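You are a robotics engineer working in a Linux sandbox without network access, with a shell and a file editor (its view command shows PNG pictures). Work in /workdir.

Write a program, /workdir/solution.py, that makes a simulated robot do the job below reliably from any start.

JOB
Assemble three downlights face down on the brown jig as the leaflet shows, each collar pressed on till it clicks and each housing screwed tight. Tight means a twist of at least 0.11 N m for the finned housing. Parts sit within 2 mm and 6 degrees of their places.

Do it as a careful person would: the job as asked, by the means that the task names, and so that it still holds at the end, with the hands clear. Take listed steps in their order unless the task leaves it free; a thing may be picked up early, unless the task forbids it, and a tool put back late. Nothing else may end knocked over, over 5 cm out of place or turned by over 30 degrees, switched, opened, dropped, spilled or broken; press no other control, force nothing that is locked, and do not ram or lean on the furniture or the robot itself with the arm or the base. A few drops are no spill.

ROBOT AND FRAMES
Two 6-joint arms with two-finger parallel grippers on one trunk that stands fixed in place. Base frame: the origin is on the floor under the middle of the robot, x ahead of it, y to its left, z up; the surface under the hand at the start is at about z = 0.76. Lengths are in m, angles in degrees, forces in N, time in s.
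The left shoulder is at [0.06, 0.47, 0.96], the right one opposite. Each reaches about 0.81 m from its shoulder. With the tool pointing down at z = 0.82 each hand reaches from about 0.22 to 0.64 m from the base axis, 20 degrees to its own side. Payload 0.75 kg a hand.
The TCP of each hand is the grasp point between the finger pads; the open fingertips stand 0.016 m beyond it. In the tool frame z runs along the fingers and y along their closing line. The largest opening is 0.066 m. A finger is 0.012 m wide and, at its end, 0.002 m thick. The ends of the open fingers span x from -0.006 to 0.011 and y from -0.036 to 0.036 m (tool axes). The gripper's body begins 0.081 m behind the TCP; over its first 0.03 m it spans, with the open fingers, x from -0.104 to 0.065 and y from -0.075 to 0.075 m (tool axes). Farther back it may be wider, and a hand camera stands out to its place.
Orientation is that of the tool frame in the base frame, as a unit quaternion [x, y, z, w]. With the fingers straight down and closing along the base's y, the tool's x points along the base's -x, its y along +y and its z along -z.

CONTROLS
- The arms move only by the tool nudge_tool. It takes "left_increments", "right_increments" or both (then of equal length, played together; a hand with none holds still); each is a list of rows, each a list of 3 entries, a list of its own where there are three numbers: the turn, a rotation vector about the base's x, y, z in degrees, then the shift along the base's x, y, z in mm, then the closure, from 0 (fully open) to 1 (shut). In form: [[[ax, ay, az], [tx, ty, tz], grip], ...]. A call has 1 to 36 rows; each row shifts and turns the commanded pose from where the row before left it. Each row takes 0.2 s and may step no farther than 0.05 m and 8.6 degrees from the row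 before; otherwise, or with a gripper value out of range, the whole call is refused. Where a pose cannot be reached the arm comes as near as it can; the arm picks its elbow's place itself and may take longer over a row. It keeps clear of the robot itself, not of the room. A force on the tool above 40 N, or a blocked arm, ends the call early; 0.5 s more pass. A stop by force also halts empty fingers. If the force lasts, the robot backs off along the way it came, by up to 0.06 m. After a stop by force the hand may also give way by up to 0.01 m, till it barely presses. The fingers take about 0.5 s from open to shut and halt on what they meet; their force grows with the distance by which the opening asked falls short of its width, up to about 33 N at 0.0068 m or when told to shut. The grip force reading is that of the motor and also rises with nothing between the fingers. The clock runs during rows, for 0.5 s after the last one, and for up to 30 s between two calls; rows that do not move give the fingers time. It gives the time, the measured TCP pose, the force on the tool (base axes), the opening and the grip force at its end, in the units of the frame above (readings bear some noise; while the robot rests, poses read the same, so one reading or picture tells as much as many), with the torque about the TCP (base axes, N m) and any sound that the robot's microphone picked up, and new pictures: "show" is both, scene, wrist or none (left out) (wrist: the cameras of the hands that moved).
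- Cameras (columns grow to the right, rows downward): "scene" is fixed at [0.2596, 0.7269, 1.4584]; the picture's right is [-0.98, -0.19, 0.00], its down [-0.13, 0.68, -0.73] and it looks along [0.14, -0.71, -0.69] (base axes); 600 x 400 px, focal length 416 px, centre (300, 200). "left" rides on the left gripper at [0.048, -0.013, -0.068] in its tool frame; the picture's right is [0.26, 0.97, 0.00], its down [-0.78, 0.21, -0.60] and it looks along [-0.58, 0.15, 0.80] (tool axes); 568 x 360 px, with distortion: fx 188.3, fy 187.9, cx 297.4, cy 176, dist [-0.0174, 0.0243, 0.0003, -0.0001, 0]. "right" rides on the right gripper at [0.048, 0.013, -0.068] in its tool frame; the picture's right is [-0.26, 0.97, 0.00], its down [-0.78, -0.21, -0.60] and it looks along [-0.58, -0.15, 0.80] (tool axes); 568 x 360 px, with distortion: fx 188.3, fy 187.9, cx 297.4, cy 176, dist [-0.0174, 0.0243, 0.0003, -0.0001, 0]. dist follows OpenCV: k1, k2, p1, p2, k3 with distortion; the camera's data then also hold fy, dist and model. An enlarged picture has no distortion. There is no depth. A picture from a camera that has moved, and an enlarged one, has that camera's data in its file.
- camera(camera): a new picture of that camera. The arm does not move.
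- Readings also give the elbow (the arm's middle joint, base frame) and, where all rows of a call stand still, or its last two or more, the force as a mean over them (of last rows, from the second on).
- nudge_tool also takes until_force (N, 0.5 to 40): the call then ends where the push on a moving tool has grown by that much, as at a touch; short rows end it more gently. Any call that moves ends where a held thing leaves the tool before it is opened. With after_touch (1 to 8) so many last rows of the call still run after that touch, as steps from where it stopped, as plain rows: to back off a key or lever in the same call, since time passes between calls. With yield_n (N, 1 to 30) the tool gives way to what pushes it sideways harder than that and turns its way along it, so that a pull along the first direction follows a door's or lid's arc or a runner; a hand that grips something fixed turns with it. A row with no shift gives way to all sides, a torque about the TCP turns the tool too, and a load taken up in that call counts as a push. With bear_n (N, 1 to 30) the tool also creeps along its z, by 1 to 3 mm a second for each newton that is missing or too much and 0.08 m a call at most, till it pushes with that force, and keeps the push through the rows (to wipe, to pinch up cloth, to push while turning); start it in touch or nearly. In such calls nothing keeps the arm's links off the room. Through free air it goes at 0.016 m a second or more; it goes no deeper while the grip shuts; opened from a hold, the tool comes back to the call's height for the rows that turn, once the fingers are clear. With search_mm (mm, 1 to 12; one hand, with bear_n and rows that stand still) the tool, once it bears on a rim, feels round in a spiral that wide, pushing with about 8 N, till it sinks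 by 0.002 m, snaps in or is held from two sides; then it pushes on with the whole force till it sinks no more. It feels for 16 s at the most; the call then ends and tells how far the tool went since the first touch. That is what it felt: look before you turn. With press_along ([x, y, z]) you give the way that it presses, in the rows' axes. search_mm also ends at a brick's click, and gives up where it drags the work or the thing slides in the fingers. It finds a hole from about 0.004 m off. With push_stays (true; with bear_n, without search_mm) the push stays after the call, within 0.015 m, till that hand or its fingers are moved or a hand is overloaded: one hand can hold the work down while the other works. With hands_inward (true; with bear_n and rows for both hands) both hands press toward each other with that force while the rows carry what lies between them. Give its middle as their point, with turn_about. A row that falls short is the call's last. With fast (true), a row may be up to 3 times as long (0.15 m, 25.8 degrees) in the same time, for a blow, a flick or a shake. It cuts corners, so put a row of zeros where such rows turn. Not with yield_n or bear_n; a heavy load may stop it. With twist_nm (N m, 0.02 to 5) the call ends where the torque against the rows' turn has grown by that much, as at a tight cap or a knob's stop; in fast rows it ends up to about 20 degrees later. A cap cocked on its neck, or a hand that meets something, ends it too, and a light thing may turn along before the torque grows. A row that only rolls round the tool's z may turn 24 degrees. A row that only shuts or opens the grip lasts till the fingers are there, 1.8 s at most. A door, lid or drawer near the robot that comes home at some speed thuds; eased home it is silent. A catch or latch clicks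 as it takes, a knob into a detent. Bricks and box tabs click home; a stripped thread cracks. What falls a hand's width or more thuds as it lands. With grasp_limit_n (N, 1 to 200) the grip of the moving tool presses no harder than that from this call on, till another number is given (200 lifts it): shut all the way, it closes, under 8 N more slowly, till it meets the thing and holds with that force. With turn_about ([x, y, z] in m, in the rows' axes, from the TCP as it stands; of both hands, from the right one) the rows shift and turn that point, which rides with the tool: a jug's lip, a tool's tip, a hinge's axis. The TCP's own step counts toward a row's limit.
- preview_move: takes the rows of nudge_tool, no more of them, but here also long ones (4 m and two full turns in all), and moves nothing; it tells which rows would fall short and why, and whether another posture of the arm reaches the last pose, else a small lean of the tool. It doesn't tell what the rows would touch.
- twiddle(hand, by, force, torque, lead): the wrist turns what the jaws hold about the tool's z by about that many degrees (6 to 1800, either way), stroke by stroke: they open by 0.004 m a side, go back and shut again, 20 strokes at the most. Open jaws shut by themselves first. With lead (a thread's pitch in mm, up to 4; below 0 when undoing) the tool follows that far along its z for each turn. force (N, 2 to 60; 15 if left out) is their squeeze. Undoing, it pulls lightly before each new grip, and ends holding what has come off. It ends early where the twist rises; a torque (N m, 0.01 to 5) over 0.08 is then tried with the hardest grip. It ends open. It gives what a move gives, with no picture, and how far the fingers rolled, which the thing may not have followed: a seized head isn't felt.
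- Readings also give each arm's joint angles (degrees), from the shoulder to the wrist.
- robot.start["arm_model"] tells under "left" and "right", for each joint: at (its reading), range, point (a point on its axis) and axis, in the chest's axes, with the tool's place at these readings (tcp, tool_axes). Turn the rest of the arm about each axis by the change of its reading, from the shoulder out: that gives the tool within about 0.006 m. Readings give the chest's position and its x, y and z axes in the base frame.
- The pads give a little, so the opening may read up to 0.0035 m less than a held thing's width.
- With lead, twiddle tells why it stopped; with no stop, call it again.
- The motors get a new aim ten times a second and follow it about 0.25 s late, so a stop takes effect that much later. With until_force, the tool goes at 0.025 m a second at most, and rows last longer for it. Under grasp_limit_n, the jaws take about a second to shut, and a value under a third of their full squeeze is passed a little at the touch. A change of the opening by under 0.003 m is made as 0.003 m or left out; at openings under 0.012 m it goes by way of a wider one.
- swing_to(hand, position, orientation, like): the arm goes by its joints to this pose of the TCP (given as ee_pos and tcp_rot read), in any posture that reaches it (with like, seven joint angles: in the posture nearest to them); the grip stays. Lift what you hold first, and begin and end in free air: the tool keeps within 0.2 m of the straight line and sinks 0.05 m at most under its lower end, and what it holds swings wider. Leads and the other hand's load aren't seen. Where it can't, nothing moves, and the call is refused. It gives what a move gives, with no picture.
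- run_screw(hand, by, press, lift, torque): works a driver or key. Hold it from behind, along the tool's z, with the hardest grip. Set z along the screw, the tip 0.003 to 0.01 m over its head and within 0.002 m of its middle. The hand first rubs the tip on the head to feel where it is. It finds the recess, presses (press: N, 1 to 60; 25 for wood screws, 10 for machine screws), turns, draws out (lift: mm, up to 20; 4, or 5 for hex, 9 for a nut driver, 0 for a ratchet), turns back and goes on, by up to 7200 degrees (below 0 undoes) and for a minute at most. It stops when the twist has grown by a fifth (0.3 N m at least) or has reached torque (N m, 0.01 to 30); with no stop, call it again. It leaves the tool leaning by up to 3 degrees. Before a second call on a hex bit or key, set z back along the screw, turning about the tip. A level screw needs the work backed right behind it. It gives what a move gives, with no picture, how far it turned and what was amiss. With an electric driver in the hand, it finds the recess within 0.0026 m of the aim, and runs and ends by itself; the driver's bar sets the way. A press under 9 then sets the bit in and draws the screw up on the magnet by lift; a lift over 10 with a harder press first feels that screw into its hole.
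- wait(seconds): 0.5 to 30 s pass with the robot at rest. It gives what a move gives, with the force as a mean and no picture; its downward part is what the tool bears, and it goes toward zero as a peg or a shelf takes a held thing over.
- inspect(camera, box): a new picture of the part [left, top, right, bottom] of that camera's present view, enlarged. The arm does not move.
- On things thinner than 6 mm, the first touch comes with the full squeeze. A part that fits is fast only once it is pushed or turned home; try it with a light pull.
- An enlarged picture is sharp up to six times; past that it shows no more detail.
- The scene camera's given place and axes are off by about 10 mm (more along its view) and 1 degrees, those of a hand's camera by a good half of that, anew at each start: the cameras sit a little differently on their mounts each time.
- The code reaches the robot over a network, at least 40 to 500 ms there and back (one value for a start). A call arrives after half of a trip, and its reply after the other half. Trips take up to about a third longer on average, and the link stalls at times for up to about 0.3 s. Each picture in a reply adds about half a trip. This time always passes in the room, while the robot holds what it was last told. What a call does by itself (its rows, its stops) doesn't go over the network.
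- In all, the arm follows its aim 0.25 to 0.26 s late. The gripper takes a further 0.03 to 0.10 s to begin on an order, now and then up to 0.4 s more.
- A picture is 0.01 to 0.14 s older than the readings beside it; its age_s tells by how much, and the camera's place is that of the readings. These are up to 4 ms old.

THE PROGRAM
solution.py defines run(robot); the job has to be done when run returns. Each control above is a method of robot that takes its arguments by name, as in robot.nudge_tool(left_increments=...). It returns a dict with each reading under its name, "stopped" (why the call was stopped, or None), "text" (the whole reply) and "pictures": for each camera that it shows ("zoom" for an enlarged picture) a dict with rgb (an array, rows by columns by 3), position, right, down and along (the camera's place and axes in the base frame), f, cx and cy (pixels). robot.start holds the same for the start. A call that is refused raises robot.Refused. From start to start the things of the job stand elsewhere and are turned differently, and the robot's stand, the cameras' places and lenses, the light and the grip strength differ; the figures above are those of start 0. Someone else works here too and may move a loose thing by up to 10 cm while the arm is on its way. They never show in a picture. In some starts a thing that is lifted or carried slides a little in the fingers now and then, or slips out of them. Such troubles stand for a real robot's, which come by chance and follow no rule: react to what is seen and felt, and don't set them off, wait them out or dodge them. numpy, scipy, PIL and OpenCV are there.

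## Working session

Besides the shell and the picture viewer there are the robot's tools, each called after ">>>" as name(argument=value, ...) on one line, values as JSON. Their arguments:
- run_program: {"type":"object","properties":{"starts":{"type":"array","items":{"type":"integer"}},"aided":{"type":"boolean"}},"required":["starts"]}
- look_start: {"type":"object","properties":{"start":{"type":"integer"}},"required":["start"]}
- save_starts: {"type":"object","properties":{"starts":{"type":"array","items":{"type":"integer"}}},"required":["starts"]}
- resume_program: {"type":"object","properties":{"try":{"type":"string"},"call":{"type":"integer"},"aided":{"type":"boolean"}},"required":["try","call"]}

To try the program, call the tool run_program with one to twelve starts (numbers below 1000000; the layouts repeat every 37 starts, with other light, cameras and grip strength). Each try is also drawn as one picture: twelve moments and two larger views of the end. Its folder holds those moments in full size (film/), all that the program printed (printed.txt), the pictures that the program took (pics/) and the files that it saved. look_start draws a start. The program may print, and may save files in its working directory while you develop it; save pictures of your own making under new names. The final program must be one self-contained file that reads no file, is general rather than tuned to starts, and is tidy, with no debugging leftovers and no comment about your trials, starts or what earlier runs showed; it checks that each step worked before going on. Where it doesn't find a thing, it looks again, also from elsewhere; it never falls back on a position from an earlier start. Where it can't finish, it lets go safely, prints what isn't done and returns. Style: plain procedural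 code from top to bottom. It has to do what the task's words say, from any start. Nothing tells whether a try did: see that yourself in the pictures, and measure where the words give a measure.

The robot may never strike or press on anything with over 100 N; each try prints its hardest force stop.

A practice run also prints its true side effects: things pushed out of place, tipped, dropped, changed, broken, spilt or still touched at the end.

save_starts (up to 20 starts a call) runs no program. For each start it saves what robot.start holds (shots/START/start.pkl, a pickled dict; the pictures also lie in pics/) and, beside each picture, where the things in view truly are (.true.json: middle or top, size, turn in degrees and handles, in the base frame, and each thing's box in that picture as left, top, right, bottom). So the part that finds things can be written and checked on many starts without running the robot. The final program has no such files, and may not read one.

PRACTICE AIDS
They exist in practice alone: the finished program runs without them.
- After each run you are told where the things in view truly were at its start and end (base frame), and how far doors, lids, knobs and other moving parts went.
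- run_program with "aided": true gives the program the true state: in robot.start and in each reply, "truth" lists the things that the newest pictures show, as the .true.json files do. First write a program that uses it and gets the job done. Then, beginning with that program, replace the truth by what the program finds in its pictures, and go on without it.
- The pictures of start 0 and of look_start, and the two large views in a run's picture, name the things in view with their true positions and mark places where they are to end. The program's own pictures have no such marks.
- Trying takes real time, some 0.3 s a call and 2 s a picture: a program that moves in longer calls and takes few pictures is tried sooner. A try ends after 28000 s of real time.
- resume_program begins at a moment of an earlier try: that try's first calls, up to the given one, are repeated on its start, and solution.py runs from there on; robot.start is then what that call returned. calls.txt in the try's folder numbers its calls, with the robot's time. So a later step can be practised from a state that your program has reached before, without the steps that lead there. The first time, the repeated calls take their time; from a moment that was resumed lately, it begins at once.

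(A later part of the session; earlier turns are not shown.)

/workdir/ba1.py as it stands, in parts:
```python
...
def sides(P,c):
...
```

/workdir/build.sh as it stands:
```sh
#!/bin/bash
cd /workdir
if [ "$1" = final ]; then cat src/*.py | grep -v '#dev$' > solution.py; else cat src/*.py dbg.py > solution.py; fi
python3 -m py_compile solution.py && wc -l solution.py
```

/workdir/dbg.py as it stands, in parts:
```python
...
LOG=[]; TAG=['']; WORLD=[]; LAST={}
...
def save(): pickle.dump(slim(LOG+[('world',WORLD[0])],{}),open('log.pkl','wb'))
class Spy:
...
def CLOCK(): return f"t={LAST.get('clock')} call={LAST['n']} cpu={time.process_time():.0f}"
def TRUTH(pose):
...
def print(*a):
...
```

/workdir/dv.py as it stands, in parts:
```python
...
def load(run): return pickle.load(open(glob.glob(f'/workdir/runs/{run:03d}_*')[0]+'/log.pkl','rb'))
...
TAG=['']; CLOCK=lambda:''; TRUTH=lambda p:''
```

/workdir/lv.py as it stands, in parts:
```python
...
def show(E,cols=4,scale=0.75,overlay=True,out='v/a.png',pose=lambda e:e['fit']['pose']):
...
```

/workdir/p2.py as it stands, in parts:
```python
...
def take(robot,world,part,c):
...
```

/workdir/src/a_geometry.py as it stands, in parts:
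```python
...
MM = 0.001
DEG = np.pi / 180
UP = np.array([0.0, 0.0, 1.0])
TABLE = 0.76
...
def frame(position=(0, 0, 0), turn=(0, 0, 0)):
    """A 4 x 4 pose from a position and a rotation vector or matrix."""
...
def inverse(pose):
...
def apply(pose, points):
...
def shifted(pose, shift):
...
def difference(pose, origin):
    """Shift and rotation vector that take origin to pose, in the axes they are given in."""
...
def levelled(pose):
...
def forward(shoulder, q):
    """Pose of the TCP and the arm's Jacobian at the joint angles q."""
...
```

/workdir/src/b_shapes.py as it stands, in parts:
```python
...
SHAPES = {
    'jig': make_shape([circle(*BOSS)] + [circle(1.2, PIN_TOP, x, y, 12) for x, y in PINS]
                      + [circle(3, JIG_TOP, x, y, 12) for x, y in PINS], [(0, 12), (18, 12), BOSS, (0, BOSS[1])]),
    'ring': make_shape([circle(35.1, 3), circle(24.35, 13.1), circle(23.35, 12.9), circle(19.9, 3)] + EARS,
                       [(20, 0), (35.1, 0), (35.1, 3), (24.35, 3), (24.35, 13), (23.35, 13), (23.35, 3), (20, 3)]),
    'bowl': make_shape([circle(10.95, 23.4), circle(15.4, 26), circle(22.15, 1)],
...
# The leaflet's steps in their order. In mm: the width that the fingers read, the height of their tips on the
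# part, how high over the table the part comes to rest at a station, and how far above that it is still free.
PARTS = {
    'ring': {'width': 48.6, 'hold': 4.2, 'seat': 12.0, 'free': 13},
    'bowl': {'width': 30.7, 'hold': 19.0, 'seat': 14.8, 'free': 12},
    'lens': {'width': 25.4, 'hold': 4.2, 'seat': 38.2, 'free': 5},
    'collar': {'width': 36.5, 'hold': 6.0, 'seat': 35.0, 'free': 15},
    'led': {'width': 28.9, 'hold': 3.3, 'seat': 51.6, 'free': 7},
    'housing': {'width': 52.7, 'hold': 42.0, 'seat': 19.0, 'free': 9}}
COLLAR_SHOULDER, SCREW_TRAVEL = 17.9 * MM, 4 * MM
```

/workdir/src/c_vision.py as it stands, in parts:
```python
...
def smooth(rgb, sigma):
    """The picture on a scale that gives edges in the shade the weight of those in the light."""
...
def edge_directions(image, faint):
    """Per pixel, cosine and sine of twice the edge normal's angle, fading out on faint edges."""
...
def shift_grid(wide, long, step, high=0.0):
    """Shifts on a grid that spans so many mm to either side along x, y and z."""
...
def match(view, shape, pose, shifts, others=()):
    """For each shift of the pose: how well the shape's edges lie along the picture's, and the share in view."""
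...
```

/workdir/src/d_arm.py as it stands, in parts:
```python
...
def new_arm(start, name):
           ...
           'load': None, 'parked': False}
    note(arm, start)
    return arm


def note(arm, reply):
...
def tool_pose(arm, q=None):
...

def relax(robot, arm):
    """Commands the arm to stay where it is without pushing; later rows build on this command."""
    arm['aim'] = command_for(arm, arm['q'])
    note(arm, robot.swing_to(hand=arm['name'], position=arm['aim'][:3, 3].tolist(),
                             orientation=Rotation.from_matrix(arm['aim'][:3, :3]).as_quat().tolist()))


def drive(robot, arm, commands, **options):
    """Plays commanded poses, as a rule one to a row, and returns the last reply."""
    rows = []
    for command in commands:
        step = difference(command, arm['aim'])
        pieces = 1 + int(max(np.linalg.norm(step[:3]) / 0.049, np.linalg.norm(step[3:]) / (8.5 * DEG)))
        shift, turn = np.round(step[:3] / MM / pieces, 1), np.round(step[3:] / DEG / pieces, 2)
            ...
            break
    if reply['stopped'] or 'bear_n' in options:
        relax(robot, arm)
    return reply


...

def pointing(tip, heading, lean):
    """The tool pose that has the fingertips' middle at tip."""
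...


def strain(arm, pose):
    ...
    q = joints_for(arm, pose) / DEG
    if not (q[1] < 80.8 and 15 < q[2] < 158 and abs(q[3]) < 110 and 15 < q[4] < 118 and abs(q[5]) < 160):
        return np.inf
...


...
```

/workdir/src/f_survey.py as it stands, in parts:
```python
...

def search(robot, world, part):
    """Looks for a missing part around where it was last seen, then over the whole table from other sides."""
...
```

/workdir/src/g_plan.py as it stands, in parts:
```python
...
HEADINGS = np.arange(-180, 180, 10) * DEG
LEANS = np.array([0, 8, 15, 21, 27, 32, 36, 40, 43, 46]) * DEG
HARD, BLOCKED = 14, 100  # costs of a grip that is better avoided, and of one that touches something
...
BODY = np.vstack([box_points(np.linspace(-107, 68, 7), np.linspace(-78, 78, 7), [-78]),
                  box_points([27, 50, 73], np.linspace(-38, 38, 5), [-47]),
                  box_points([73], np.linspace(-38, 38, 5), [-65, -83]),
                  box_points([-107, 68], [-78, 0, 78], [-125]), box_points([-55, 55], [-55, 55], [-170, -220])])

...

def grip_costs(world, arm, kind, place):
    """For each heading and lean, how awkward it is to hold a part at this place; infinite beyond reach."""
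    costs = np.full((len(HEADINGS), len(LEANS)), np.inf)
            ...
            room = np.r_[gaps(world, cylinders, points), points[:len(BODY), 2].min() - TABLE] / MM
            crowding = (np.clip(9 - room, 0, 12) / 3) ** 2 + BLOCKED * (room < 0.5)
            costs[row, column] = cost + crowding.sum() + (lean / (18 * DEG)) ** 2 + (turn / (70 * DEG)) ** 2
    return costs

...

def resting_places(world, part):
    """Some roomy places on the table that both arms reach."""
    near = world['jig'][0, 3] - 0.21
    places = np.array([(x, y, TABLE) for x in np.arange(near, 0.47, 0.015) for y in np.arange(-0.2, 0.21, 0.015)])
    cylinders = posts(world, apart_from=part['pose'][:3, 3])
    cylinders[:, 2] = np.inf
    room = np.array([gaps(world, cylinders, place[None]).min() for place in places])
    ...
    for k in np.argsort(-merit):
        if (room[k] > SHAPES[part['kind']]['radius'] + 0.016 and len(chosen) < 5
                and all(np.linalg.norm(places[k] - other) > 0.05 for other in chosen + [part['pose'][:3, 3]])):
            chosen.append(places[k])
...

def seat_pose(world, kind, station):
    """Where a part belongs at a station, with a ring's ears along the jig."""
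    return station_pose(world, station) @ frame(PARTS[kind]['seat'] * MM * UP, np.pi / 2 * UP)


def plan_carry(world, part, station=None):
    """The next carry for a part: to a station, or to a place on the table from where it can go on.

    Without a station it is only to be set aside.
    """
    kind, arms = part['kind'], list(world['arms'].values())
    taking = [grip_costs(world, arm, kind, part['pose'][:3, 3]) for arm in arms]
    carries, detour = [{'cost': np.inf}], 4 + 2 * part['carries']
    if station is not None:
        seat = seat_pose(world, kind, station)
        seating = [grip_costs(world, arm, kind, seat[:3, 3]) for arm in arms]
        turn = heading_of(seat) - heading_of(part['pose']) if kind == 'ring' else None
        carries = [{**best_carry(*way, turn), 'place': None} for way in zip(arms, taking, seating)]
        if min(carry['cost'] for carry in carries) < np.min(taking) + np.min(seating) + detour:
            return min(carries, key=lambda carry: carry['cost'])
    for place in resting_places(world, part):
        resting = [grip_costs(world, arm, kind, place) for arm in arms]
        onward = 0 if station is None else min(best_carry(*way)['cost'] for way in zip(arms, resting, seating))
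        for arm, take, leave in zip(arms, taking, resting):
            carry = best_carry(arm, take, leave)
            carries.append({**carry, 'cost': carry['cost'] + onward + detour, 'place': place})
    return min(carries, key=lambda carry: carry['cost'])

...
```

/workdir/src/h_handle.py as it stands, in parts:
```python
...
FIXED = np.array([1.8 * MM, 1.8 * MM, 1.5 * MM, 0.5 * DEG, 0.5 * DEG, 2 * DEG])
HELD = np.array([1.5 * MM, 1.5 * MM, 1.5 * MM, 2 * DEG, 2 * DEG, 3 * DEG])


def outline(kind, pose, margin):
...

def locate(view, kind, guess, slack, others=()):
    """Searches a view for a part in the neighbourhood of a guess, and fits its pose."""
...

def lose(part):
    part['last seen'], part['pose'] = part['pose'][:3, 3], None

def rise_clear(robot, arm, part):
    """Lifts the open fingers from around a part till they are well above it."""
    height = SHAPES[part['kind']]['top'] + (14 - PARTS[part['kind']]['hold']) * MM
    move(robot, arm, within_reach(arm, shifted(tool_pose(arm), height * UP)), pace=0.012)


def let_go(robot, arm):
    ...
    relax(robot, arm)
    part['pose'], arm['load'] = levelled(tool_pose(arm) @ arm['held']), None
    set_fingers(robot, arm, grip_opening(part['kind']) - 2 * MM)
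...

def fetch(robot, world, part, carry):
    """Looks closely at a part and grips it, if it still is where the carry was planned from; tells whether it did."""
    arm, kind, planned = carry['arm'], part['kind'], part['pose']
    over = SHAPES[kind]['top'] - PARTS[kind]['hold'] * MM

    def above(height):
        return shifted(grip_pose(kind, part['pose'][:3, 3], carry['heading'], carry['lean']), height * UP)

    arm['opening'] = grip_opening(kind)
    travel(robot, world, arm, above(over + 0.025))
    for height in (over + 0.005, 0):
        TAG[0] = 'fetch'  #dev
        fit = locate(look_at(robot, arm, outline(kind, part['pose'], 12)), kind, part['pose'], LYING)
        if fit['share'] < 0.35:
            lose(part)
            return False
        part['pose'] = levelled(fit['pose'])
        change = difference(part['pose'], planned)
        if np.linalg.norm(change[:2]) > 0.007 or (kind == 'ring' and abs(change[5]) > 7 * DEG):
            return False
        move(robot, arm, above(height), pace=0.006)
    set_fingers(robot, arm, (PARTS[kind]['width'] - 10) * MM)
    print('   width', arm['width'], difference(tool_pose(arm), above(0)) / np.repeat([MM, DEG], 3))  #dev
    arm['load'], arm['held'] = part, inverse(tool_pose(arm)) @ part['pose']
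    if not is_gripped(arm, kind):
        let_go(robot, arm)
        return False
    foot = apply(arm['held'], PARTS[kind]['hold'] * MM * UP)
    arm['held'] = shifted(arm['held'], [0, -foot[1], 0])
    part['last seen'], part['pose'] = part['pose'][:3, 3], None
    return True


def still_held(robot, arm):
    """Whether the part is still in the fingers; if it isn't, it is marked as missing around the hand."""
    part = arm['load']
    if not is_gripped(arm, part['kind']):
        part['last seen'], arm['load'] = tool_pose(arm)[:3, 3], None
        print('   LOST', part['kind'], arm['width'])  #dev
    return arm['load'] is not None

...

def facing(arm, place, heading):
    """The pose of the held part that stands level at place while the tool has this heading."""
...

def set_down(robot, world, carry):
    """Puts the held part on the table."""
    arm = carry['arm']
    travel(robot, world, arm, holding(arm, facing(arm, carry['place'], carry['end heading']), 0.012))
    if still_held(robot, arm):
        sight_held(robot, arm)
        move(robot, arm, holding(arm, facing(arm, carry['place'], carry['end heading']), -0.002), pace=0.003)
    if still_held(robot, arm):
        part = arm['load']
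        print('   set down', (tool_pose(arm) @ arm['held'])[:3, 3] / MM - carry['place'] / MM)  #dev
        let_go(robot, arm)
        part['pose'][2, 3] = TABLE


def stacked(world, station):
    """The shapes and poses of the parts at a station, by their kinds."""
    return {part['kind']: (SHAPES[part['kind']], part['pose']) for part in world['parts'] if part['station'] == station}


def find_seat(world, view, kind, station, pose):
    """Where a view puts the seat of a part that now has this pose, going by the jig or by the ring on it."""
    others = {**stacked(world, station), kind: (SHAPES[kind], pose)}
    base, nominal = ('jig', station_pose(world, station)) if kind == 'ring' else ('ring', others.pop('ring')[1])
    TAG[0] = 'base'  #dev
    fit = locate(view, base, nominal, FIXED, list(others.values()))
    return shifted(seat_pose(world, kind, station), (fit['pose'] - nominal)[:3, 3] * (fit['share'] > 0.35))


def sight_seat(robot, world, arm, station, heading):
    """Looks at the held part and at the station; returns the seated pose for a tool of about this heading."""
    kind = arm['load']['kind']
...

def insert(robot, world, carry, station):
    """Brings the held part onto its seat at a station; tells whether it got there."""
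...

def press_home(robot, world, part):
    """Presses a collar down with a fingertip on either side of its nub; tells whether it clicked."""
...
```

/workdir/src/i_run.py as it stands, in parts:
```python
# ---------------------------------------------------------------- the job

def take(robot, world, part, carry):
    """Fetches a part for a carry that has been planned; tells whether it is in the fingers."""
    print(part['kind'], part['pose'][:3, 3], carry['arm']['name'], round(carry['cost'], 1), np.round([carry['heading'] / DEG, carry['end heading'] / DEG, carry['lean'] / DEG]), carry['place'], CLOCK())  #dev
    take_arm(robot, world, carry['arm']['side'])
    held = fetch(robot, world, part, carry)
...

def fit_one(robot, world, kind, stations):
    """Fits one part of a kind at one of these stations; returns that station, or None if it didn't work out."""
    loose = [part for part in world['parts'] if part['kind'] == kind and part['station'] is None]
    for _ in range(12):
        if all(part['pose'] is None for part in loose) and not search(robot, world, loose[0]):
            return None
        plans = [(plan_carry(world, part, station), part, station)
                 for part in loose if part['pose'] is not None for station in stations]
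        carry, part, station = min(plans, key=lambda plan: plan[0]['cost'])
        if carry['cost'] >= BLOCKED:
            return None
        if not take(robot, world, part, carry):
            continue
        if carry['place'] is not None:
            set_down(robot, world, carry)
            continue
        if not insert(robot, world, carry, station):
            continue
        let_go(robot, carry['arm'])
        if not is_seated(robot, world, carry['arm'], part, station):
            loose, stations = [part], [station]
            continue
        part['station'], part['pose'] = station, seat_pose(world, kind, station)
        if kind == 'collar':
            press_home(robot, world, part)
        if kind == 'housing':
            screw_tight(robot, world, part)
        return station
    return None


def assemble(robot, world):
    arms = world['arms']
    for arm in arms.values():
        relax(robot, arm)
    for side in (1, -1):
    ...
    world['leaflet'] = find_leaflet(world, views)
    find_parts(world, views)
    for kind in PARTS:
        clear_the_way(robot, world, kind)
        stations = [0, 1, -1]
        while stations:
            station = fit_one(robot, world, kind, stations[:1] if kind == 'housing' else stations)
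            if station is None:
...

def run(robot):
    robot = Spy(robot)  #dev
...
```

```bash
cd /workdir && cat > q9.py <<'E'
from ba3 import *
E=pickle.load(open('E32.pkl','rb'))
B=[]
for e in E:
    d=(e['new']['pose'][2,3]-e['z'])*1e3-1.1
    if e['s']!=14 and (abs(d)>1.5 or e['new']['share']<0.55): 
        print(e['s'],e['tag'],e['kind'],round(d,1),round(e['new']['share'],2),e['tilt'],[k for k,p in e['oth']][-2:],difference(e['new']['pose'],e['guess'])[:3]/MM); e['fit']=e['new']; B.append(e)
for e in B: fat(e['view'])
show(B[::max(1,len(B)//9)][:9],3,0.8)
E
python3 q9.py
```

```text
8 fetch ring -1.9 0.9 0 [] [ 1.156  1.507 -0.797]
8 fetch ring -1.7 0.85 0 [] [-0.728  0.151  1.201]
8 held lens 2.2 0.86 7 ['ring', 'bowl'] [0.878 0.178 0.071]
8 held lens 1.5 0.87 7 ['ring', 'bowl'] [ 1.564 -0.246 -1.334]
8 base ring -5.6 0.5 1 ['collar', 'housing'] [-0.296 -1.024  1.465]
8 base ring -7.7 0.52 1 ['collar', 'housing'] [ 0.304 -1.106  1.421]
8 base ring -6.5 0.59 0 ['collar', 'housing'] [ 0.545 -0.41   1.622]
8 base ring -6.6 0.5 0 ['collar', 'housing'] [ 1.092 -0.262  1.487]
8 base ring -6.5 0.56 1 ['collar', 'housing'] [-0.101 -0.899  1.581]
8 base ring -0.7 0.4 0 ['bowl', 'collar'] [ 0.57  -0.081  0.429]
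8 base ring -0.3 0.46 0 ['bowl', 'collar'] [0.684 0.059 0.841]
8 base ring 0.0 0.48 1 ['bowl', 'collar'] [ 0.668 -0.047  1.112]
8 base ring -0.4 0.42 0 ['bowl', 'collar'] [ 0.072 -0.091  0.72 ]
10 held ring -0.8 0.46 0 [] [-0.172  0.662  0.12 ]
10 after lens -0.7 0.48 6 ['bowl', 'ring'] [ 1.187 -0.605  0.454]
10 held lens 2.2 0.66 1 ['ring', 'bowl'] [-0.629  0.528  1.688]
10 after lens -1.8 0.49 7 ['ring', 'bowl'] [-0.981 -0.863 -0.324]
11 held ring -1.3 0.54 1 [] [ 0.098  0.643 -0.056]
11 held ring 2.0 0.86 2 [] [-0.335  0.121  1.497]
11 held lens 4.0 0.66 2 ['ring', 'bowl'] [-0.088  0.226  2.43 ]
11 held lens 4.0 0.67 2 ['ring', 'bowl'] [0.328 0.183 2.555]
11 held lens 2.9 0.63 1 ['ring', 'bowl'] [-0.789  0.996  2.004]
11 held lens 2.2 0.84 5 ['ring', 'bowl'] [ 1.576 -0.505 -0.832]
11 held lens 2.2 0.86 5 ['ring', 'bowl'] [ 1.578 -0.119 -0.608]
11 held lens 1.9 0.84 6 ['ring', 'bowl'] [ 1.349 -0.651 -1.119]
11 after lens 1.4 0.48 8 ['ring', 'bowl'] [ 1.623 -1.594  2.005]
11 fetch lens 4.1 0.44 8 ['ring', 'bowl'] [-0.586 -0.225  2.322]
11 fetch lens 1.4 0.45 8 ['ring', 'bowl'] [ 0.318  0.47  -0.227]
11 held collar 2.1 0.74 2 ['ring', 'bowl'] [ 0.774  1.004 -0.086]
11 base ring -5.7 0.48 0 ['collar', 'housing'] [0.531 0.329 1.413]
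11 base ring -5.8 0.44 1 ['collar', 'housing'] [0.031 0.869 1.34 ]
11 base ring -9.8 0.46 0 ['collar', 'housing'] [0.971 0.319 1.341]
11 base ring -5.5 0.47 1 ['collar', 'housing'] [0.07  1.001 1.557]
11 base ring -11.7 0.51 0 ['collar', 'housing'] [ 1.488 -0.32   1.357]
11 base ring 1.7 0.88 1 ['collar', 'housing'] [ 1.086 -0.638  1.778]
11 base ring -6.6 0.47 2 ['collar', 'housing'] [1.125 0.28  1.504]
11 base ring -5.7 0.5 1 ['collar', 'housing'] [0.805 0.278 1.447]
11 base ring -5.6 0.49 2 ['collar', 'housing'] [0.32  0.529 1.518]
11 base ring -6.5 0.51 1 ['collar', 'housing'] [0.543 0.365 1.623]
11 base ring -7.7 0.51 1 ['collar', 'housing'] [1.118 0.056 1.372]
11 base ring 0.3 0.41 0 ['led', 'collar'] [0.842 0.424 1.447]
11 base ring 0.3 0.3 0 ['led', 'collar'] [1.011 0.266 1.436]
11 base ring -0.1 0.36 0 ['led', 'collar'] [1.153 0.629 1.043]
11 base ring 0.0 0.4 0 ['led', 'collar'] [ 0.161 -0.413  1.148]
13 held bowl -1.7 0.88 1 [] [-0.341 -0.354  0.326]
13 held lens 3.2 0.6 0 ['ring', 'bowl'] [-0.411 -0.101  2.034]
13 held lens 2.0 0.89 6 ['ring', 'bowl'] [ 1.061  0.301 -0.741]
13 held lens 1.9 0.84 6 ['ring', 'bowl'] [ 1.001  0.132 -1.656]
13 held lens 1.8 0.88 4 ['ring', 'bowl'] [ 1.526  0.177 -0.019]
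13 held lens 2.4 0.71 1 ['ring', 'bowl'] [0.168 0.357 0.81 ]
13 held lens 2.2 0.69 1 ['ring', 'bowl'] [0.379 0.13  1.146]
13 held lens 1.6 0.69 1 ['ring', 'bowl'] [0.391 0.401 0.638]
13 held lens 3.1 0.7 5 ['ring', 'bowl'] [-0.23   0.074  0.775]
13 after lens -4.9 0.4 0 ['ring', 'bowl'] [-2.05   0.127 -1.245]
13 held lens 3.3 0.61 2 ['ring', 'bowl'] [-0.125  0.116  1.361]
```

View /workdir/v/a.png

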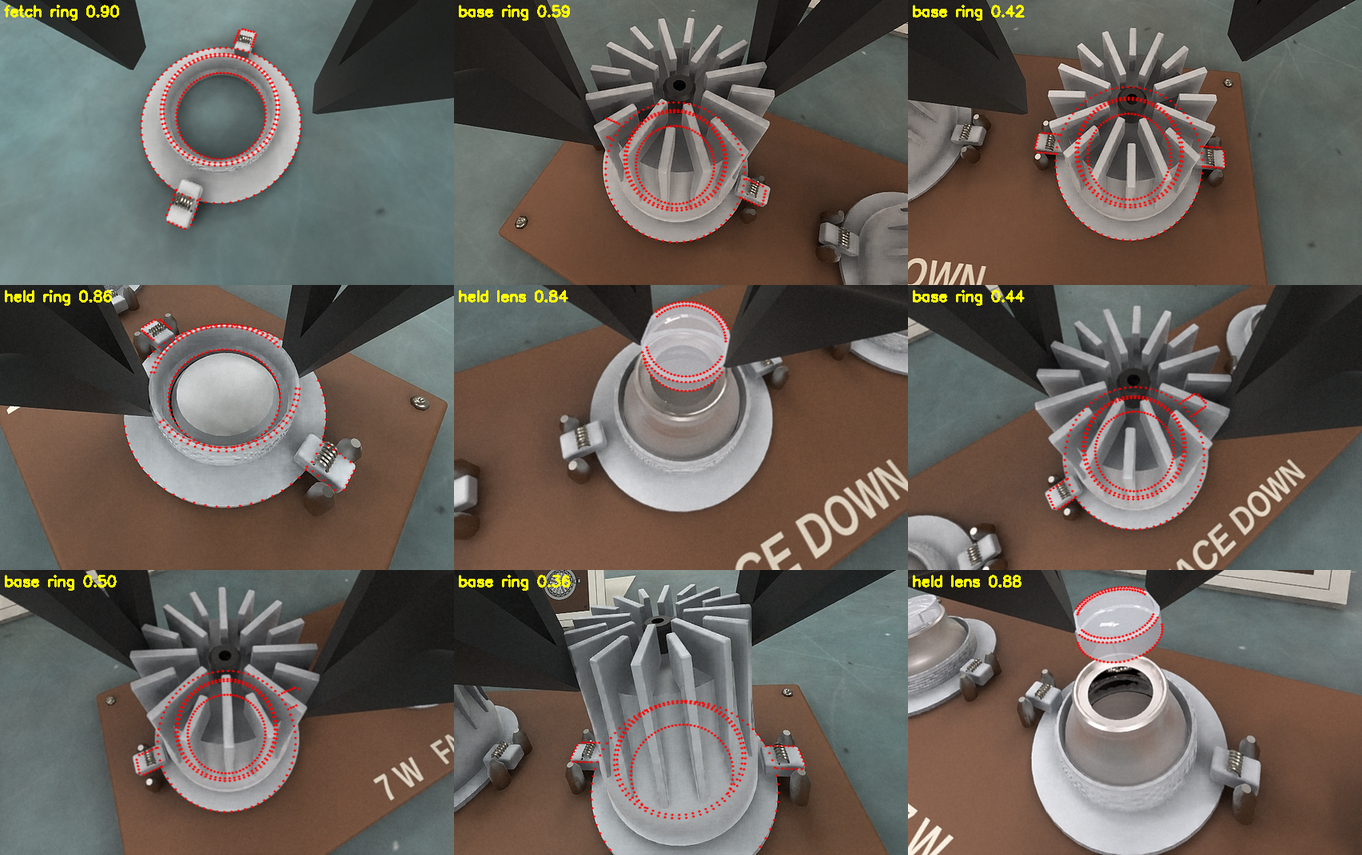

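```bash
cd /workdir && cp -r src old/src_032 && python3 - <<'E'
p='src/d_arm.py'; s=open(p).read()
a=s.index('def relax('); b=s.index('def drive(')
s=s[:a]+'''def relax(robot, arm):
    """Commands the arm to stay where it is without pushing; later rows build on this command."""
    command = command_for(arm, arm['q'])
    try:
        note(arm, robot.swing_to(hand=arm['name'], position=command[:3, 3].tolist(),
                                 orientation=Rotation.from_matrix(command[:3, :3]).as_quat().tolist()))
        arm['aim'] = command
    except robot.Refused:
        print('   REFUSED relax')  #dev
        drive(robot, arm, [command])


'''+s[b:]
s=s.replace("""    if reply['stopped'] or 'bear_n' in options:
        relax(robot, arm)
""","""    if reply['stopped'] or 'bear_n' in options:
        arm['aim'] = forward(arm['shoulder'], arm['q'])[0]
        relax(robot, arm)
""")
s=s.replace("""    note(arm, start)
    return arm
""","""    note(arm, start)
    arm['aim'] = forward(shoulder, arm['q'])[0]
    return arm
""")
s=s.replace("""def pointing(""",'''def descend(robot, arm, pose):
    """Lowers the tool to a pose; where it misses, it comes down anew and aims off by its miss."""
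    goal = pose
    move(robot, arm, goal, pace=0.006)
    for _ in range(4):
        miss = (pose - tool_pose(arm))[:3, 3]
        if np.linalg.norm(miss) < 2 * MM:
            break
        print('   miss', miss / MM)  #dev
        goal = shifted(goal, 0.6 * np.clip(miss, -3 * MM, 3 * MM))
        move(robot, arm, within_reach(arm, shifted(goal, 0.008 * UP)), goal, pace=0.005)


def pointing(''')
s=s.replace("abs(q[3]) < 110 and 15 < q[4] < 118","abs(q[3]) < 115 and 9 < q[4] < 118")
open(p,'w').write(s)

p='src/g_plan.py'; s=open(p).read()
s=s.replace("[0, 8, 15, 21, 27, 32, 36, 40, 43, 46]","[0, 8, 15, 21, 27, 32, 36, 40, 43, 46, 50, 54]")
s=s.replace("""                  box_points([27, 50, 73], np.linspace(-38, 38, 5), [-47]),
                  box_points([73], np.linspace(-38, 38, 5), [-65, -83]),
""","""                  box_points([27, 48], np.linspace(-38, 38, 5), [-58]),
                  box_points([62], np.linspace(-38, 38, 5), [-68]),
""")
s=s.replace('''def grip_costs(world, arm, kind, place):
    """For each heading and lean, how awkward it is to hold a part at this place; infinite beyond reach."""''','''def grip_costs(world, arm, kind, place, care=1.0):
    """For each heading and lean, how awkward it is to hold a part at this place; infinite beyond reach.

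    The more care the work there takes, the more a lean counts.
    """''')
s=s.replace("cost + crowding.sum() + (lean / (18 * DEG)) ** 2","cost + crowding.sum() + care * (lean / (18 * DEG)) ** 2")
s=s.replace("seating = [grip_costs(world, arm, kind, seat[:3, 3]) for arm in arms]","seating = [grip_costs(world, arm, kind, seat[:3, 3], care=2) for arm in arms]")
s=s.replace("resting = [grip_costs(world, arm, kind, place) for arm in arms]","resting = [grip_costs(world, arm, kind, place, care=0.5) for arm in arms]")
s=s.replace('''def resting_places(world, part):
    """Some roomy places on the table that both arms reach."""''','''def resting_places(world, kind, origin):
    """Some roomy places on the near half of the table for a part that is taken from origin."""''')
s=s.replace("posts(world, apart_from=part['pose'][:3, 3])\n    cylinders[:, 2] = np.inf","posts(world, apart_from=origin)\n    cylinders[:, 2] = np.inf")
s=s.replace("room[k] > SHAPES[part['kind']]['radius'] + 0.016 and len(chosen) < 5","room[k] > SHAPES[kind]['radius'] + 0.016 and len(chosen) < 7")
s=s.replace("chosen + [part['pose'][:3, 3]]","chosen + [origin]")
s=s.replace("for place in resting_places(world, part):","for place in resting_places(world, kind, part['pose'][:3, 3]):")
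open(p,'w').write(s)

p='src/h_handle.py'; s=open(p).read()
a=s.index('def locate('); b=s.index('def lose(')
s=s[:a]+'''def attitudes(kind, pose, most):
    """The pose tipped about its grip in all directions by up to so much, and a housing also turned by part of a fin."""
    grip = frame(PARTS[kind]['hold'] * MM * UP) if kind in PARTS else np.eye(4)
    tilts = [tilt for tilt in shift_grid(most / DEG, most / DEG, 8) / MM * DEG if np.linalg.norm(tilt) <= most]
    spins = np.arange(-11.25, 11, 2.25 if len(tilts) == 1 else 5.625) * DEG if kind == 'housing' else [0]
    return [pose @ grip @ frame(turn=tilt) @ frame(turn=spin * UP) @ inverse(grip) for tilt in tilts for spin in spins]


def locate(view, kind, guess, slack, others=()):
    """Searches a view for a part in the neighbourhood of a guess, and fits its pose."""
    shape, camera, reach = SHAPES[kind], view['camera'], 3 * slack[0] / MM
    pixel = np.linalg.norm(guess[:3, 3] - camera[:3, 3]) / view['f'] / MM
    blur = max(1.4, reach / pixel / 22)
    rough = {**view, 'directions': edge_directions(smooth(view['rgb'], blur), 0.14 / blur)}
    layers = np.array([shift_grid(reach, reach, 1.4 * blur * pixel) + [0, 0, depth * reach * MM]
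                       for depth in (-0.6, -0.3, 0, 0.3, 0.6)]) @ camera[:3, :3].T
    doubt, starts = 0.01 * ((layers / slack[:3]) ** 2).sum(2), []
    for pose in attitudes(kind, guess, 2.5 * slack[3]):
        scores = match(rough, shape, pose, layers.reshape(-1, 3), others)[0].reshape(doubt.shape) - doubt
        starts += [(row.max(), pose, shifts[row.argmax()]) for row, shifts in zip(scores, layers)]
    fits = [refine(view, shape, pose, slack, (3 * blur, 2 * blur, 4, 2.5, 1.5), others, shifted(pose, shift))
            for _, pose, shift in sorted(starts, key=lambda start: -start[0])[:6]]
    fit = max(fits, key=lambda fit: fit['share'] - 0.01 * np.sum(((fit['pose'] - guess)[:3, 3] / slack[:3]) ** 2))
    LOG.append(('locate', TAG[0], kind, view, guess, slack, [p for _, p in others], fit))  #dev
    print('    ', TAG[0], 'LOOSE' * (slack is LOOSE), kind, round(fit['share'], 2), difference(fit['pose'], guess) / np.repeat([MM, DEG], 3))  #dev
    return fit


def sight(view, kind, guess, slack):
    """The pose of a part in a view, or None; one that isn't plainly where it should be is sought more widely."""
    fit = locate(view, kind, guess, slack)
    if fit['share'] < PARTS[kind]['plain']:
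        wide = locate(view, kind, guess, LOOSE)
        fit = wide if wide['share'] > fit['share'] + 0.06 else fit
    return fit['pose'] if fit['share'] > PARTS[kind]['plain'] - 0.22 else None


'''+s[b:]
s=s.replace("HELD = np.array([1.5 * MM, 1.5 * MM, 1.5 * MM, 2 * DEG, 2 * DEG, 3 * DEG])\n","HELD = np.array([1.5 * MM, 1.5 * MM, 1.5 * MM, 2 * DEG, 2 * DEG, 3 * DEG])\nLOOSE = np.array([5 * MM, 5 * MM, 5 * MM, 10 * DEG, 10 * DEG, 10 * DEG])\n")
s=s.replace("part['pose'], arm['load'] = levelled(tool_pose(arm) @ arm['held']), None","part['pose'], arm['load'] = levelled(tool_pose(arm) @ arm['held']), None")
a=s.index('def fetch('); b=s.index('def facing(')
s=s[:a]+'''def fetch(robot, world, part, carry):
    """Looks closely at a part and grips it, if it still is where the carry was planned from; tells whether it did."""
    arm, kind, planned = carry['arm'], part['kind'], part['pose']
    hold = PARTS[kind]['hold'] * MM * UP

    def above(height):
        place = apply(part['pose'], hold) - hold + height * UP
        return grip_pose(kind, place, carry['heading'], carry['lean'])

    over = SHAPES[kind]['top'] - hold[2]
    arm['opening'] = grip_opening(kind)
    travel(robot, world, arm, above(over + 0.025))
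    for last in (False, True):
        TAG[0] = 'fetch'  #dev
        pose = sight(look_at(robot, arm, outline(kind, part['pose'], 12)), kind, part['pose'], LYING)
        if pose is None:
            lose(part)
            return False
        part['pose'], change = pose, difference(pose, planned)
        if np.linalg.norm(change[:2]) > 0.007 or (kind == 'ring' and abs(change[5]) > 7 * DEG):
            return False
        if not last:
            move(robot, arm, within_reach(arm, above(over + 0.006)), pace=0.006)
    descend(robot, arm, above(0))
    set_fingers(robot, arm, (PARTS[kind]['width'] - 10) * MM)
    print('   width', arm['width'], difference(tool_pose(arm), above(0)) / np.repeat([MM, DEG], 3))  #dev
    arm['load'], arm['held'] = part, inverse(tool_pose(arm)) @ part['pose']
    gripped = is_gripped(arm, kind)
    if gripped:
        arm['held'] = shifted(arm['held'], [0, -apply(arm['held'], hold)[1], 0])
    else:
        let_go(robot, arm)
    lose(part)
    return gripped


def still_held(arm):
    """Whether the part is still in the fingers; if it isn't, it is marked as missing around the hand."""
    part = arm['load']
    if part and not is_gripped(arm, part['kind']):
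        part['last seen'], part['guesses'], arm['load'] = tool_pose(arm)[:3, 3], 0, None
        print('The part is LOST', part['kind'], arm['width'], part['last seen'], CLOCK())  #dev
    return arm['load'] is not None


def sight_held(robot, arm, also=np.zeros((0, 3))):
    """Looks how the part sits in the fingers, and returns the view, which also holds the given points."""
    kind, guess = arm['load']['kind'], tool_pose(arm) @ arm['held']
    view = look_at(robot, arm, np.vstack([outline(kind, guess, 6), also]))
    TAG[0] = 'held'  #dev
    pose = sight(view, kind, guess, HELD)
    if pose is not None:
        arm['held'] = inverse(view['tool']) @ pose
    return view


'''+s[b:]
a=s.index('def set_down('); b=s.index('def stacked(')
s=s[:a]+'''def set_down(robot, world, carry):
    """Puts the held part on the table."""
    arm, part = carry['arm'], carry['arm']['load']

    def above(height):
        return holding(arm, facing(arm, carry['place'], carry['end heading']), height)

    travel(robot, world, arm, above(0.014))
    if still_held(arm):
        sight_held(robot, arm)
        move(robot, arm, above(0.006), above(-0.002), pace=0.003)
    if still_held(arm) and (tool_pose(arm) @ arm['held'])[2, 3] > TABLE + 0.002:
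        move(robot, arm, above(-0.006), pace=0.002)
    if still_held(arm):
        print('   set down', (tool_pose(arm) @ arm['held'])[:3, 3] / MM - carry['place'] / MM)  #dev
        let_go(robot, arm)
        part['pose'][2, 3] = TABLE


def put_away(robot, world, arm):
    """Puts the held part on the roomy place that suits its present grip best."""
    kind = arm['load']['kind']
    column = np.abs(LEANS - np.arccos(np.clip(-arm['held'][2, 2], -1, 1))).argmin()
    places = resting_places(world, kind, tool_pose(arm)[:3, 3])
    costs = np.array([grip_costs(world, arm, kind, place)[:, column] for place in places])
    place, row = np.unravel_index(costs.argmin(), costs.shape)
    set_down(robot, world, {'arm': arm, 'place': places[place], 'end heading': HEADINGS[row]})


'''+s[b:]
a=s.index('def insert('); b=s.index('def press_home(')
s=s[:a]+'''def standing_off(kind, pose, seat):
    """How high the highest point of a part's foot stands above its seat."""
    return pose[2, 3] - seat[2, 3] + SHAPES[kind]['radius'] * np.linalg.norm(pose[:2, 2])


def insert(robot, world, carry, station):
    """Brings the held part onto its seat at a station; tells whether it got there."""
    arm, heading = carry['arm'], carry['end heading']
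    kind = arm['load']['kind']
    free, correction = PARTS[kind]['free'] * MM, np.zeros(3)
    seat = turned_for(arm, seat_pose(world, kind, station), heading)
    travel(robot, world, arm, holding(arm, seat, 0.05 if kind == 'housing' else free + 0.016))
    if still_held(arm):
        move(robot, arm, holding(arm, sight_seat(robot, world, arm, station, heading), free + 0.005), pace=0.005)
    for _ in range(5):
        if not still_held(arm):
            break
        goal = shifted(sight_seat(robot, world, arm, station, heading), correction)
        print('   aim', (tool_pose(arm) @ arm['held'] - goal)[:3, 3] / MM)  #dev
        move(robot, arm, holding(arm, goal, free), holding(arm, goal, -0.002), pace=0.002)
        if not still_held(arm):
            break
        seat = sight_seat(robot, world, arm, station, heading)
        pose = tool_pose(arm) @ arm['held']
        miss = (seat - pose)[:3, 3]
        print('   down', -miss / MM, 'off', round(standing_off(kind, pose, seat) / MM, 1), TRUTH(seat))  #dev
        if standing_off(kind, pose, seat) < 1.8 * MM:
            return True
        correction += 0.5 * np.clip(miss, -3 * MM, 3 * MM) * [1, 1, np.linalg.norm(miss[:2]) < MM]
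        move(robot, arm, shifted(tool_pose(arm), max(free + 0.006 + miss[2], 0.005) * UP), pace=0.005)
    return False


def sight_placed(robot, world, arm, part, station):
    """Looks at a part that stands free at a station; returns its pose, or None, and its seat as the view has it."""
    kind = part['kind']
    ring = outline('ring', seat_pose(world, 'ring', station), 3)
    view = look_at(robot, arm, np.vstack([outline(kind, part['pose'], 8), ring]))
    seat = find_seat(world, view, kind, station, part['pose'])
    TAG[0] = 'after'  #dev
    pose = sight(view, kind, shifted(part['pose'], (seat - seat_pose(world, kind, station))[:3, 3]), HELD)
    if pose is not None: print('   after', (pose - seat)[:3, 3] / MM, 'off', round(standing_off(kind, pose, seat) / MM, 1), TRUTH(seat))  #dev
    return pose, seat


def is_seated(robot, world, arm, part, station):
    """Looks whether a part that was let go at a station sits on its seat, and notes where it is."""
    kind = part['kind']
    part['pose'] = frame(seat_pose(world, kind, station)[:3, 3], part['pose'][:3, :3])
    pose, seat = sight_placed(robot, world, arm, part, station)
    if pose is None:
        lose(part)
        return False
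    part['pose'] = pose
    return np.linalg.norm((pose - seat)[:2, 3]) < 2 * MM and standing_off(kind, pose, seat) < 1.6 * MM


'''+s[b:]
s=s.replace("""    rise_clear(robot, arm, part)
    return stops == 2
""","""    rise_clear(robot, arm, part)
    part['pose'] = levelled(frame(place, part['pose'][:3, :3]))
    pose, seat = sight_placed(robot, world, arm, part, part['station'])
    print('   tight', stops, round(total / DEG))  #dev
    return stops == 2 and pose is not None and pose[2, 3] < seat[2, 3] - SCREW_TRAVEL + 1.5 * MM
""")
open(p,'w').write(s)

p='src/b_shapes.py'; s=open(p).read()
s=s.replace("'free': 13}","'free': 13, 'plain': 0.6}").replace("'free': 12}","'free': 12, 'plain': 0.7}").replace("'free': 5}","'free': 5, 'plain': 0.72}").replace("'free': 15}","'free': 15, 'plain': 0.72}").replace("'free': 7}","'free': 7, 'plain': 0.72}").replace("'free': 9}","'free': 9, 'plain': 0.8}")
s=s.replace("""# part, how high over the table the part comes to rest at a station, and how far above that it is still free.
""","""# part, how high over the table the part comes to rest at a station, and how far above that it is still free.
# Last, the share of its edges that a picture bears out when it is in plain view.
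""")
open(p,'w').write(s)

p='src/f_survey.py'; s=open(p).read()
a=s.index('def search(')
s=s[:a]+'''def seat_pose(world, kind, station):
    """Where a part belongs at a station, with a ring's ears along the jig."""
    return station_pose(world, station) @ frame(PARTS[kind]['seat'] * MM * UP, np.pi / 2 * UP)


def stacked(world, station):
    """The shapes and poses of the parts at a station, by their kinds."""
    return {part['kind']: (SHAPES[part['kind']], part['pose']) for part in world['parts'] if part['station'] == station}


def search(robot, world, part):
    """Looks for a missing part around where it was last seen, then over the whole table from other sides."""
    x, y = part['last seen'][:2]
    nearby = [(x, y), (x + 0.09, y + 0.08), (x - 0.09, y + 0.08), (x - 0.09, y - 0.08), (x + 0.09, y - 0.08)]
    for places, turn in ((nearby, 0), (table_grid(world, 0.3), 20), (table_grid(world, -0.3), -20)):
        find_parts(world, look_over(robot, world, places, turn * DEG))
        for station in (-1, 0, 1):
            seat = seat_pose(world, part['kind'], station)
            if (part['pose'] is None and part['guesses'] < 2 and part['kind'] not in stacked(world, station)
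                    and np.linalg.norm(seat[:2, 3] - (x, y)) < 0.04):
                part['pose'], part['guesses'] = seat, part['guesses'] + 1
        if part['pose'] is not None:
            return True
    return False


'''
open(p,'w').write(s)
p='src/g_plan.py'; s=open(p).read()
a=s.index('def seat_pose('); b=s.index('def plan_carry('); s=s[:a]+s[b:]; open(p,'w').write(s)
p='src/h_handle.py'; s=open(p).read()
a=s.index('def stacked('); b=s.index('def find_seat('); s=s[:a]+s[b:]; open(p,'w').write(s)

p='src/i_run.py'; s=open(p).read()
a=s.index('def fit_one('); b=s.index('def assemble(')
s=s[:a]+'''def fit_one(robot, world, kind, stations):
    """Fits one part of a kind at one of these stations; returns that station, or None if it didn't work out."""
    loose = [part for part in world['parts'] if part['kind'] == kind and part['station'] is None]
    for _ in range(14):
        if all(part['pose'] is None for part in loose) and not search(robot, world, loose[0]):
            return None
        plans = [(plan_carry(world, part, station), part, station)
                 for part in loose if part['pose'] is not None for station in stations]
        carry, part, station = min(plans, key=lambda plan: plan[0]['cost'])
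        if carry['cost'] >= BLOCKED:
            print('The plan is blocked', kind, carry['cost'])  #dev
            return None
        arm, loose = carry['arm'], [part]
        if not take(robot, world, part, carry):
            continue
        if carry['place'] is not None:
            set_down(robot, world, carry)
            continue
        if not insert(robot, world, carry, station):
            if still_held(arm):
                put_away(robot, world, arm)
            continue
        let_go(robot, arm)
        stations = [station]
        if not is_seated(robot, world, arm, part, station):
            continue
        part['station'], part['pose'] = station, frame(seat_pose(world, kind, station)[:3, 3], levelled(part['pose'])[:3, :3])
        if kind not in FASTENINGS or FASTENINGS[kind](robot, world, part):
            return station
        print('The fastening failed', kind)  #dev
        part['station'] = None
    return None


'''+s[b:]
s=s.replace("# ---------------------------------------------------------------- the job\n\n","# ---------------------------------------------------------------- the job\n\nFASTENINGS = {'collar': press_home, 'housing': screw_tight}\n\n\n")
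a=s.index('def run(')
s=s[:a]+'''def report(world):
    for kind in PARTS:
        missing = sum(part['kind'] == kind and part['station'] is None for part in world['parts'])
        if missing:
            print(f'Not done: {missing} of 3 of the kind "{kind}" not fitted.')
    if all(part['station'] is not None for part in world['parts']):
        print('All three downlights are assembled.')


def run(robot):
    robot = Spy(robot)  #dev
    middle = np.array([0.45, 0.0, TABLE])
    world = {'arms': {1: new_arm(robot.start, 'left'), -1: new_arm(robot.start, 'right')}, 'jig': None,
             'parts': [{'kind': kind, 'pose': None, 'last seen': middle, 'station': None, 'carries': 0, 'guesses': 0}
                       for kind in PARTS for _ in range(3)]}
    WORLD.append(world)  #dev
    try:
        assemble(robot, world)
    except robot.Refused as refusal:
        print('The robot refused a call:', refusal)
    finally:  #dev
        save()  #dev
    for arm in sorted(world['arms'].values(), key=lambda arm: arm['parked']):
        if still_held(arm):
            put_away(robot, world, arm)
        park(robot, arm)
    report(world)
'''
open(p,'w').write(s)
E
cat p2.py; ./build.sh
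```

```text
exec(open('dv.py').read())
import time
def take(robot,world,part,c):
    OUT.append(f"{part['kind'][:3]}:{c['arm']['name'][0]}{c['cost']:.0f}/{c['lean']/DEG:.0f}"+('>' if c['place'] is not None else '')); part['carries']+=1; CUR[:]=[part]; return True
def set_down(robot,world,c):
    part=CUR[0]; part['pose']=frame(c['place'],UP*(heading_of(part['pose'])+c['end heading']-c['heading']))
CUR=[]
insert=is_seated=press_home=let_go=lambda *a:True
search=lambda *a:False
def screw_tight(robot,world,part):
    pl=plan_strokes(world,part); OUT.append(f"[{pl['arm']['name'][0]} {pl['lean']/DEG:.0f} {pl['stroke']/DEG:.0f}]"); return True
for s in map(int,sys.argv[1:]):
    world=pickle.load(open(f'world{s}.pkl','rb')); OUT=[]
    t=time.time()
    for kind in PARTS:
        clear_the_way(None,world,kind); OUT.append('|'); stations=[0,1,-1]
        while stations:
            st=fit_one(None,world,kind,stations[:1] if kind=='housing' else stations)
            if st is None: OUT.append('FAIL'); break
            stations.remove(st)
    print(s,round(time.time()-t),' '.join(OUT))
1511 solution.py
```

```bash
cd /workdir && python3 - <<'E'
p='src/i_run.py'; s=open(p).read()
s=s.replace("""    find_parts(world, views)
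    for kind in PARTS:
""","""    find_parts(world, views)
    for part in world['parts']:
        if part['pose'] is None and not search(robot, world, part):
            break
    for kind in PARTS:
""")
open(p,'w').write(s)
s=open('p2.py').read()
s=s.replace("for s in map(int,sys.argv[1:]):\n    world=pickle.load(open(f'world{s}.pkl','rb')); OUT=[]\n","""FASTENINGS.update(collar=press_home,housing=screw_tight)
for a in sys.argv[1:]:
    s,*far=a.split(':'); world=pickle.load(open(f'world{s}.pkl','rb')); OUT=[]
    if far:
        arm=world['arms'][-1]; part=[p for p in world['parts'] if p['kind']==far[0]][0]; D=float(far[1]); x=world['jig'][0,3]+float(far[2]); sh=arm['shoulder']+arm['base']
        part['pose']=frame([x,sh[1]+np.sqrt(D*D-(x-sh[0])**2),TABLE]); OUT.append(str((part['pose'][:2,3]-world['jig'][:2,3]).round(3)))
        world['parts']=[p for p in world['parts'] if p is part or np.linalg.norm(p['pose'][:2,3]-part['pose'][:2,3])>0.06]+[dict(p,pose=frame([0.25,-0.6+0.07*k,TABLE])) for k,p in enumerate(world['parts']) if p is not part and np.linalg.norm(p['pose'][:2,3]-part['pose'][:2,3])<=0.06]
""").replace("print(s,round","print(a,round")
open('p2.py','w').write(s)
E
(python3 p2.py 10 11 4 8 13 10:led:0.74:0.14 > /tmp/a.txt &  python3 p2.py 14 16 19 9 10:led:0.75:0.14 10:lens:0.735:0.12 > /tmp/b.txt; wait); cat /tmp/a.txt /tmp/b.txt
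```

```text
10 28 | rin:l3/0 rin:l4/0 FAIL | bow:l0/0 bow:l1/8 bow:l5/0> bow:r1/8 | len:l0/0 len:l1/8 len:r1/8 | col:r1/8 col:r4/0> col:l0/0 FAIL | led:r1/8 led:r5/8> led:l0/0 led:l23/46> led:l1/8 | hou:r4/0> hou:l1/8 [l 8 120] hou:r8/27> hou:l0/0 [l 0 120] FAIL
11 32 | rin:l3/0 rin:l4/0 FAIL | bow:l0/0 bow:l0/0 bow:l5/0> bow:r1/8 | len:l0/0 len:l0/0 len:l5/8> len:r1/8 | col:r1/8 col:r5/0> col:l0/0 col:r15/43> col:l0/0 | led:l0/0 led:r1/8 led:r4/0> led:l0/0 | hou:r4/0> hou:l0/0 [l 8 120] hou:r4/0> hou:l0/0 [l 0 120] hou:r10/32> hou:r1/8 [r 15 120]
4 24 | rin:r3/0 rin:l7/0> rin:r3/0 rin:l7/21 | bow:l4/0> bow:r0/0 bow:l4/0> bow:r0/0 bow:l4/21 | len:r0/0 len:r0/0 len:l4/21 | col:r0/0 col:r0/0 col:r3/15 | led:r0/0 led:r0/0 led:r8/27 | hou:r0/0 [r 0 120] hou:r3/15 [r 32 120] hou:r0/0 [r 0 120]
8 25 | rin:r4/8 rin:l7/0> rin:r3/0 rin:l7/0> rin:r3/0 | bow:l4/0> bow:r0/0 bow:l5/8> bow:r0/0 bow:r8/27 | len:r0/0 len:r0/0 len:r1/0 | col:r0/0 col:r0/0 col:r1/8 | led:r0/0 led:r0/0 led:r1/0 | hou:r0/0 [r 0 120] hou:r0/0 [r 0 120] hou:r0/0 [r 0 120]
13 29 | rin:l6/15 rin:l7/8> rin:r3/0 rin:l9/8> rin:r6/15 | bow:r1/8 bow:l3/15 bow:l6/0> bow:r2/15 | len:r0/0 len:l3/15 len:r5/21 | col:r0/0 col:r2/15 col:r7/0> col:l3/15 | led:r0/0 led:r2/15 led:r9/15> led:l3/15 | hou:r2/15 [r 21 120] hou:r7/0> hou:l3/15 [l 32 110] FAIL
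14 34 | rin:l3/0 rin:l7/0> rin:r3/0 rin:l8/0> rin:r5/8 | bow:r0/0 bow:l0/0 bow:l5/21 | len:r0/0 len:l0/0 len:r2/8 | col:r0/0 col:r2/8 col:r4/0> col:l0/0 | led:r0/0 led:r2/8 led:r15/21> led:l0/0 | hou:r2/8 [r 21 120] hou:r4/0> hou:l0/0 [l 0 120] hou:r10/32> hou:r0/0 [r 0 120]
16 25 | rin:l3/0 rin:l7/0> rin:r3/0 rin:l7/21 | bow:l0/0 bow:l4/0> bow:r0/0 bow:l5/21 | len:l0/0 len:r0/0 len:l8/21 | col:r0/0 col:r2/8 col:r4/0> col:l0/0 | led:r0/0 led:l0/0 led:r4/15 | hou:r2/15 [r 21 120] hou:r4/0> hou:l0/0 [l 0 120] hou:r7/27 [r 0 120]
19 27 | rin:l3/0 rin:l5/8 rin:l7/0> rin:r4/8 | bow:l0/0 bow:l2/8 bow:l4/0> bow:r0/0 | len:l0/0 len:l2/8 FAIL | col:r0/0 col:l0/0 col:r5/21 | led:r0/0 led:l5/21 led:r6/15> led:l0/0 | hou:r4/21 [l 21 120] hou:r4/0> hou:l0/0 [l 0 120] hou:r7/27 [r 0 120]
9 31 | rin:l3/0 rin:l7/8> rin:r3/0 rin:l8/21 | bow:l0/0 bow:r3/15 bow:l5/21 | len:r0/0 len:r2/8 len:r10/32> len:l0/0 | col:r0/0 col:r1/8 col:r5/8> col:l0/0 | led:r0/0 led:r1/8 led:r4/0> led:l0/0 | hou:r2/8 [r 21 120] hou:r4/0> hou:l0/0 [l 0 120] hou:r1/8 [r 0 120]Traceback (most recent call last):
  File "/workdir/p2.py", line 18, in <module>
    world['parts']=[p for p in world['parts'] if p is part or np.linalg.norm(p['pose'][:2,3]-part['pose'][:2,3])>0.06]+[dict(p,pose=frame([0.25,-0.6+0.07*k,TABLE])) for k,p in enumerate(world['parts']) if p is not part and np.linalg.norm(p['pose'][:2,3]-part['pose'][:2,3])<=0.06]
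                                                                             ~~~~~~~~~^^^^^^
TypeError: 'NoneType' object is not subscriptable
Traceback (most recent call last):
  File "/workdir/p2.py", line 18, in <module>
    world['parts']=[p for p in world['parts'] if p is part or np.linalg.norm(p['pose'][:2,3]-part['pose'][:2,3])>0.06]+[dict(p,pose=frame([0.25,-0.6+0.07*k,TABLE])) for k,p in enumerate(world['parts']) if p is not part and np.linalg.norm(p['pose'][:2,3]-part['pose'][:2,3])<=0.06]
                                                                             ~~~~~~~~~^^^^^^
TypeError: 'NoneType' object is not subscriptable
```

```bash
cd /workdir && python3 - <<'E'
s=open('p2.py').read()
s=s.replace("    if far:\n","    for k,p in enumerate([p for p in world['parts'] if p['pose'] is None]): p['pose']=frame([0.25,0.6-0.08*k,TABLE])\n    if far:\n")
s=s.replace("print(a,round(time.time()-t),' '.join(OUT))","print(a,round(time.time()-t),' '.join(o for o in OUT if not far or o[:3]==far[0][:3] or o[0] in '[F' and o[1] not in 'lr' or '/4' in o or '/5' in o))")
open('p2.py','w').write(s)
E
(python3 p2.py 10:led:0.74:0.14 10:ring:0.73:0.14 11:led:0.73:0.10 13:housing:0.75:0.2 > /tmp/a.txt &  python3 p2.py 10:led:0.75:0.14 10:lens:0.735:0.12 13:led:0.735:0.12 14:collar:0.745:0.15 > /tmp/b.txt; wait); cat /tmp/a.txt /tmp/b.txt
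```

```text
10:led:0.74:0.14 31 [ 0.14 -0.06] led:l2/0 led:r2/8 led:l15/40> led:l1/8
10:ring:0.73:0.14 31 [ 0.14  -0.075] rin:l3/0 rin:l4/0 rin:l21/46> rin:r5/8
11:led:0.73:0.10 38 [ 0.1   -0.022] col:r15/43> led:r1/8 led:r4/0> led:l0/0 led:l7/21
The plan is blocked housing 137.33799109884598
13:housing:0.75:0.2 36 [ 0.2   -0.044] hou:r2/15 hou:r7/0> hou:l3/15 FAIL
10:led:0.75:0.14 31 [ 0.14  -0.045] led:l2/0 led:r2/8 led:l13/40> led:l1/8
10:lens:0.735:0.12 34 [ 0.12  -0.045] len:l0/0 len:l1/8 len:l12/32
The plan is blocked led 283.0179489130654
13:led:0.735:0.12 37 [0.12  0.053] led:r0/0 led:r3/15 FAIL
The plan is blocked collar 130.80760014225314
14:collar:0.745:0.15 37 [0.15 0.05] col:r0/0 col:r2/8 FAIL
```

```bash
cd /workdir && sed -i 's/crowding = (np.clip(9 - room, 0, 12) \/ 3) \*\* 2 + BLOCKED \* (room < 0.5)/crowding = (np.clip(9 - room, 0, 12) \/ 3) ** 2 + HARD * (room < 1) + BLOCKED * (room < -1.5)/' src/g_plan.py && ./build.sh
```

```text
1514 solution.py
```

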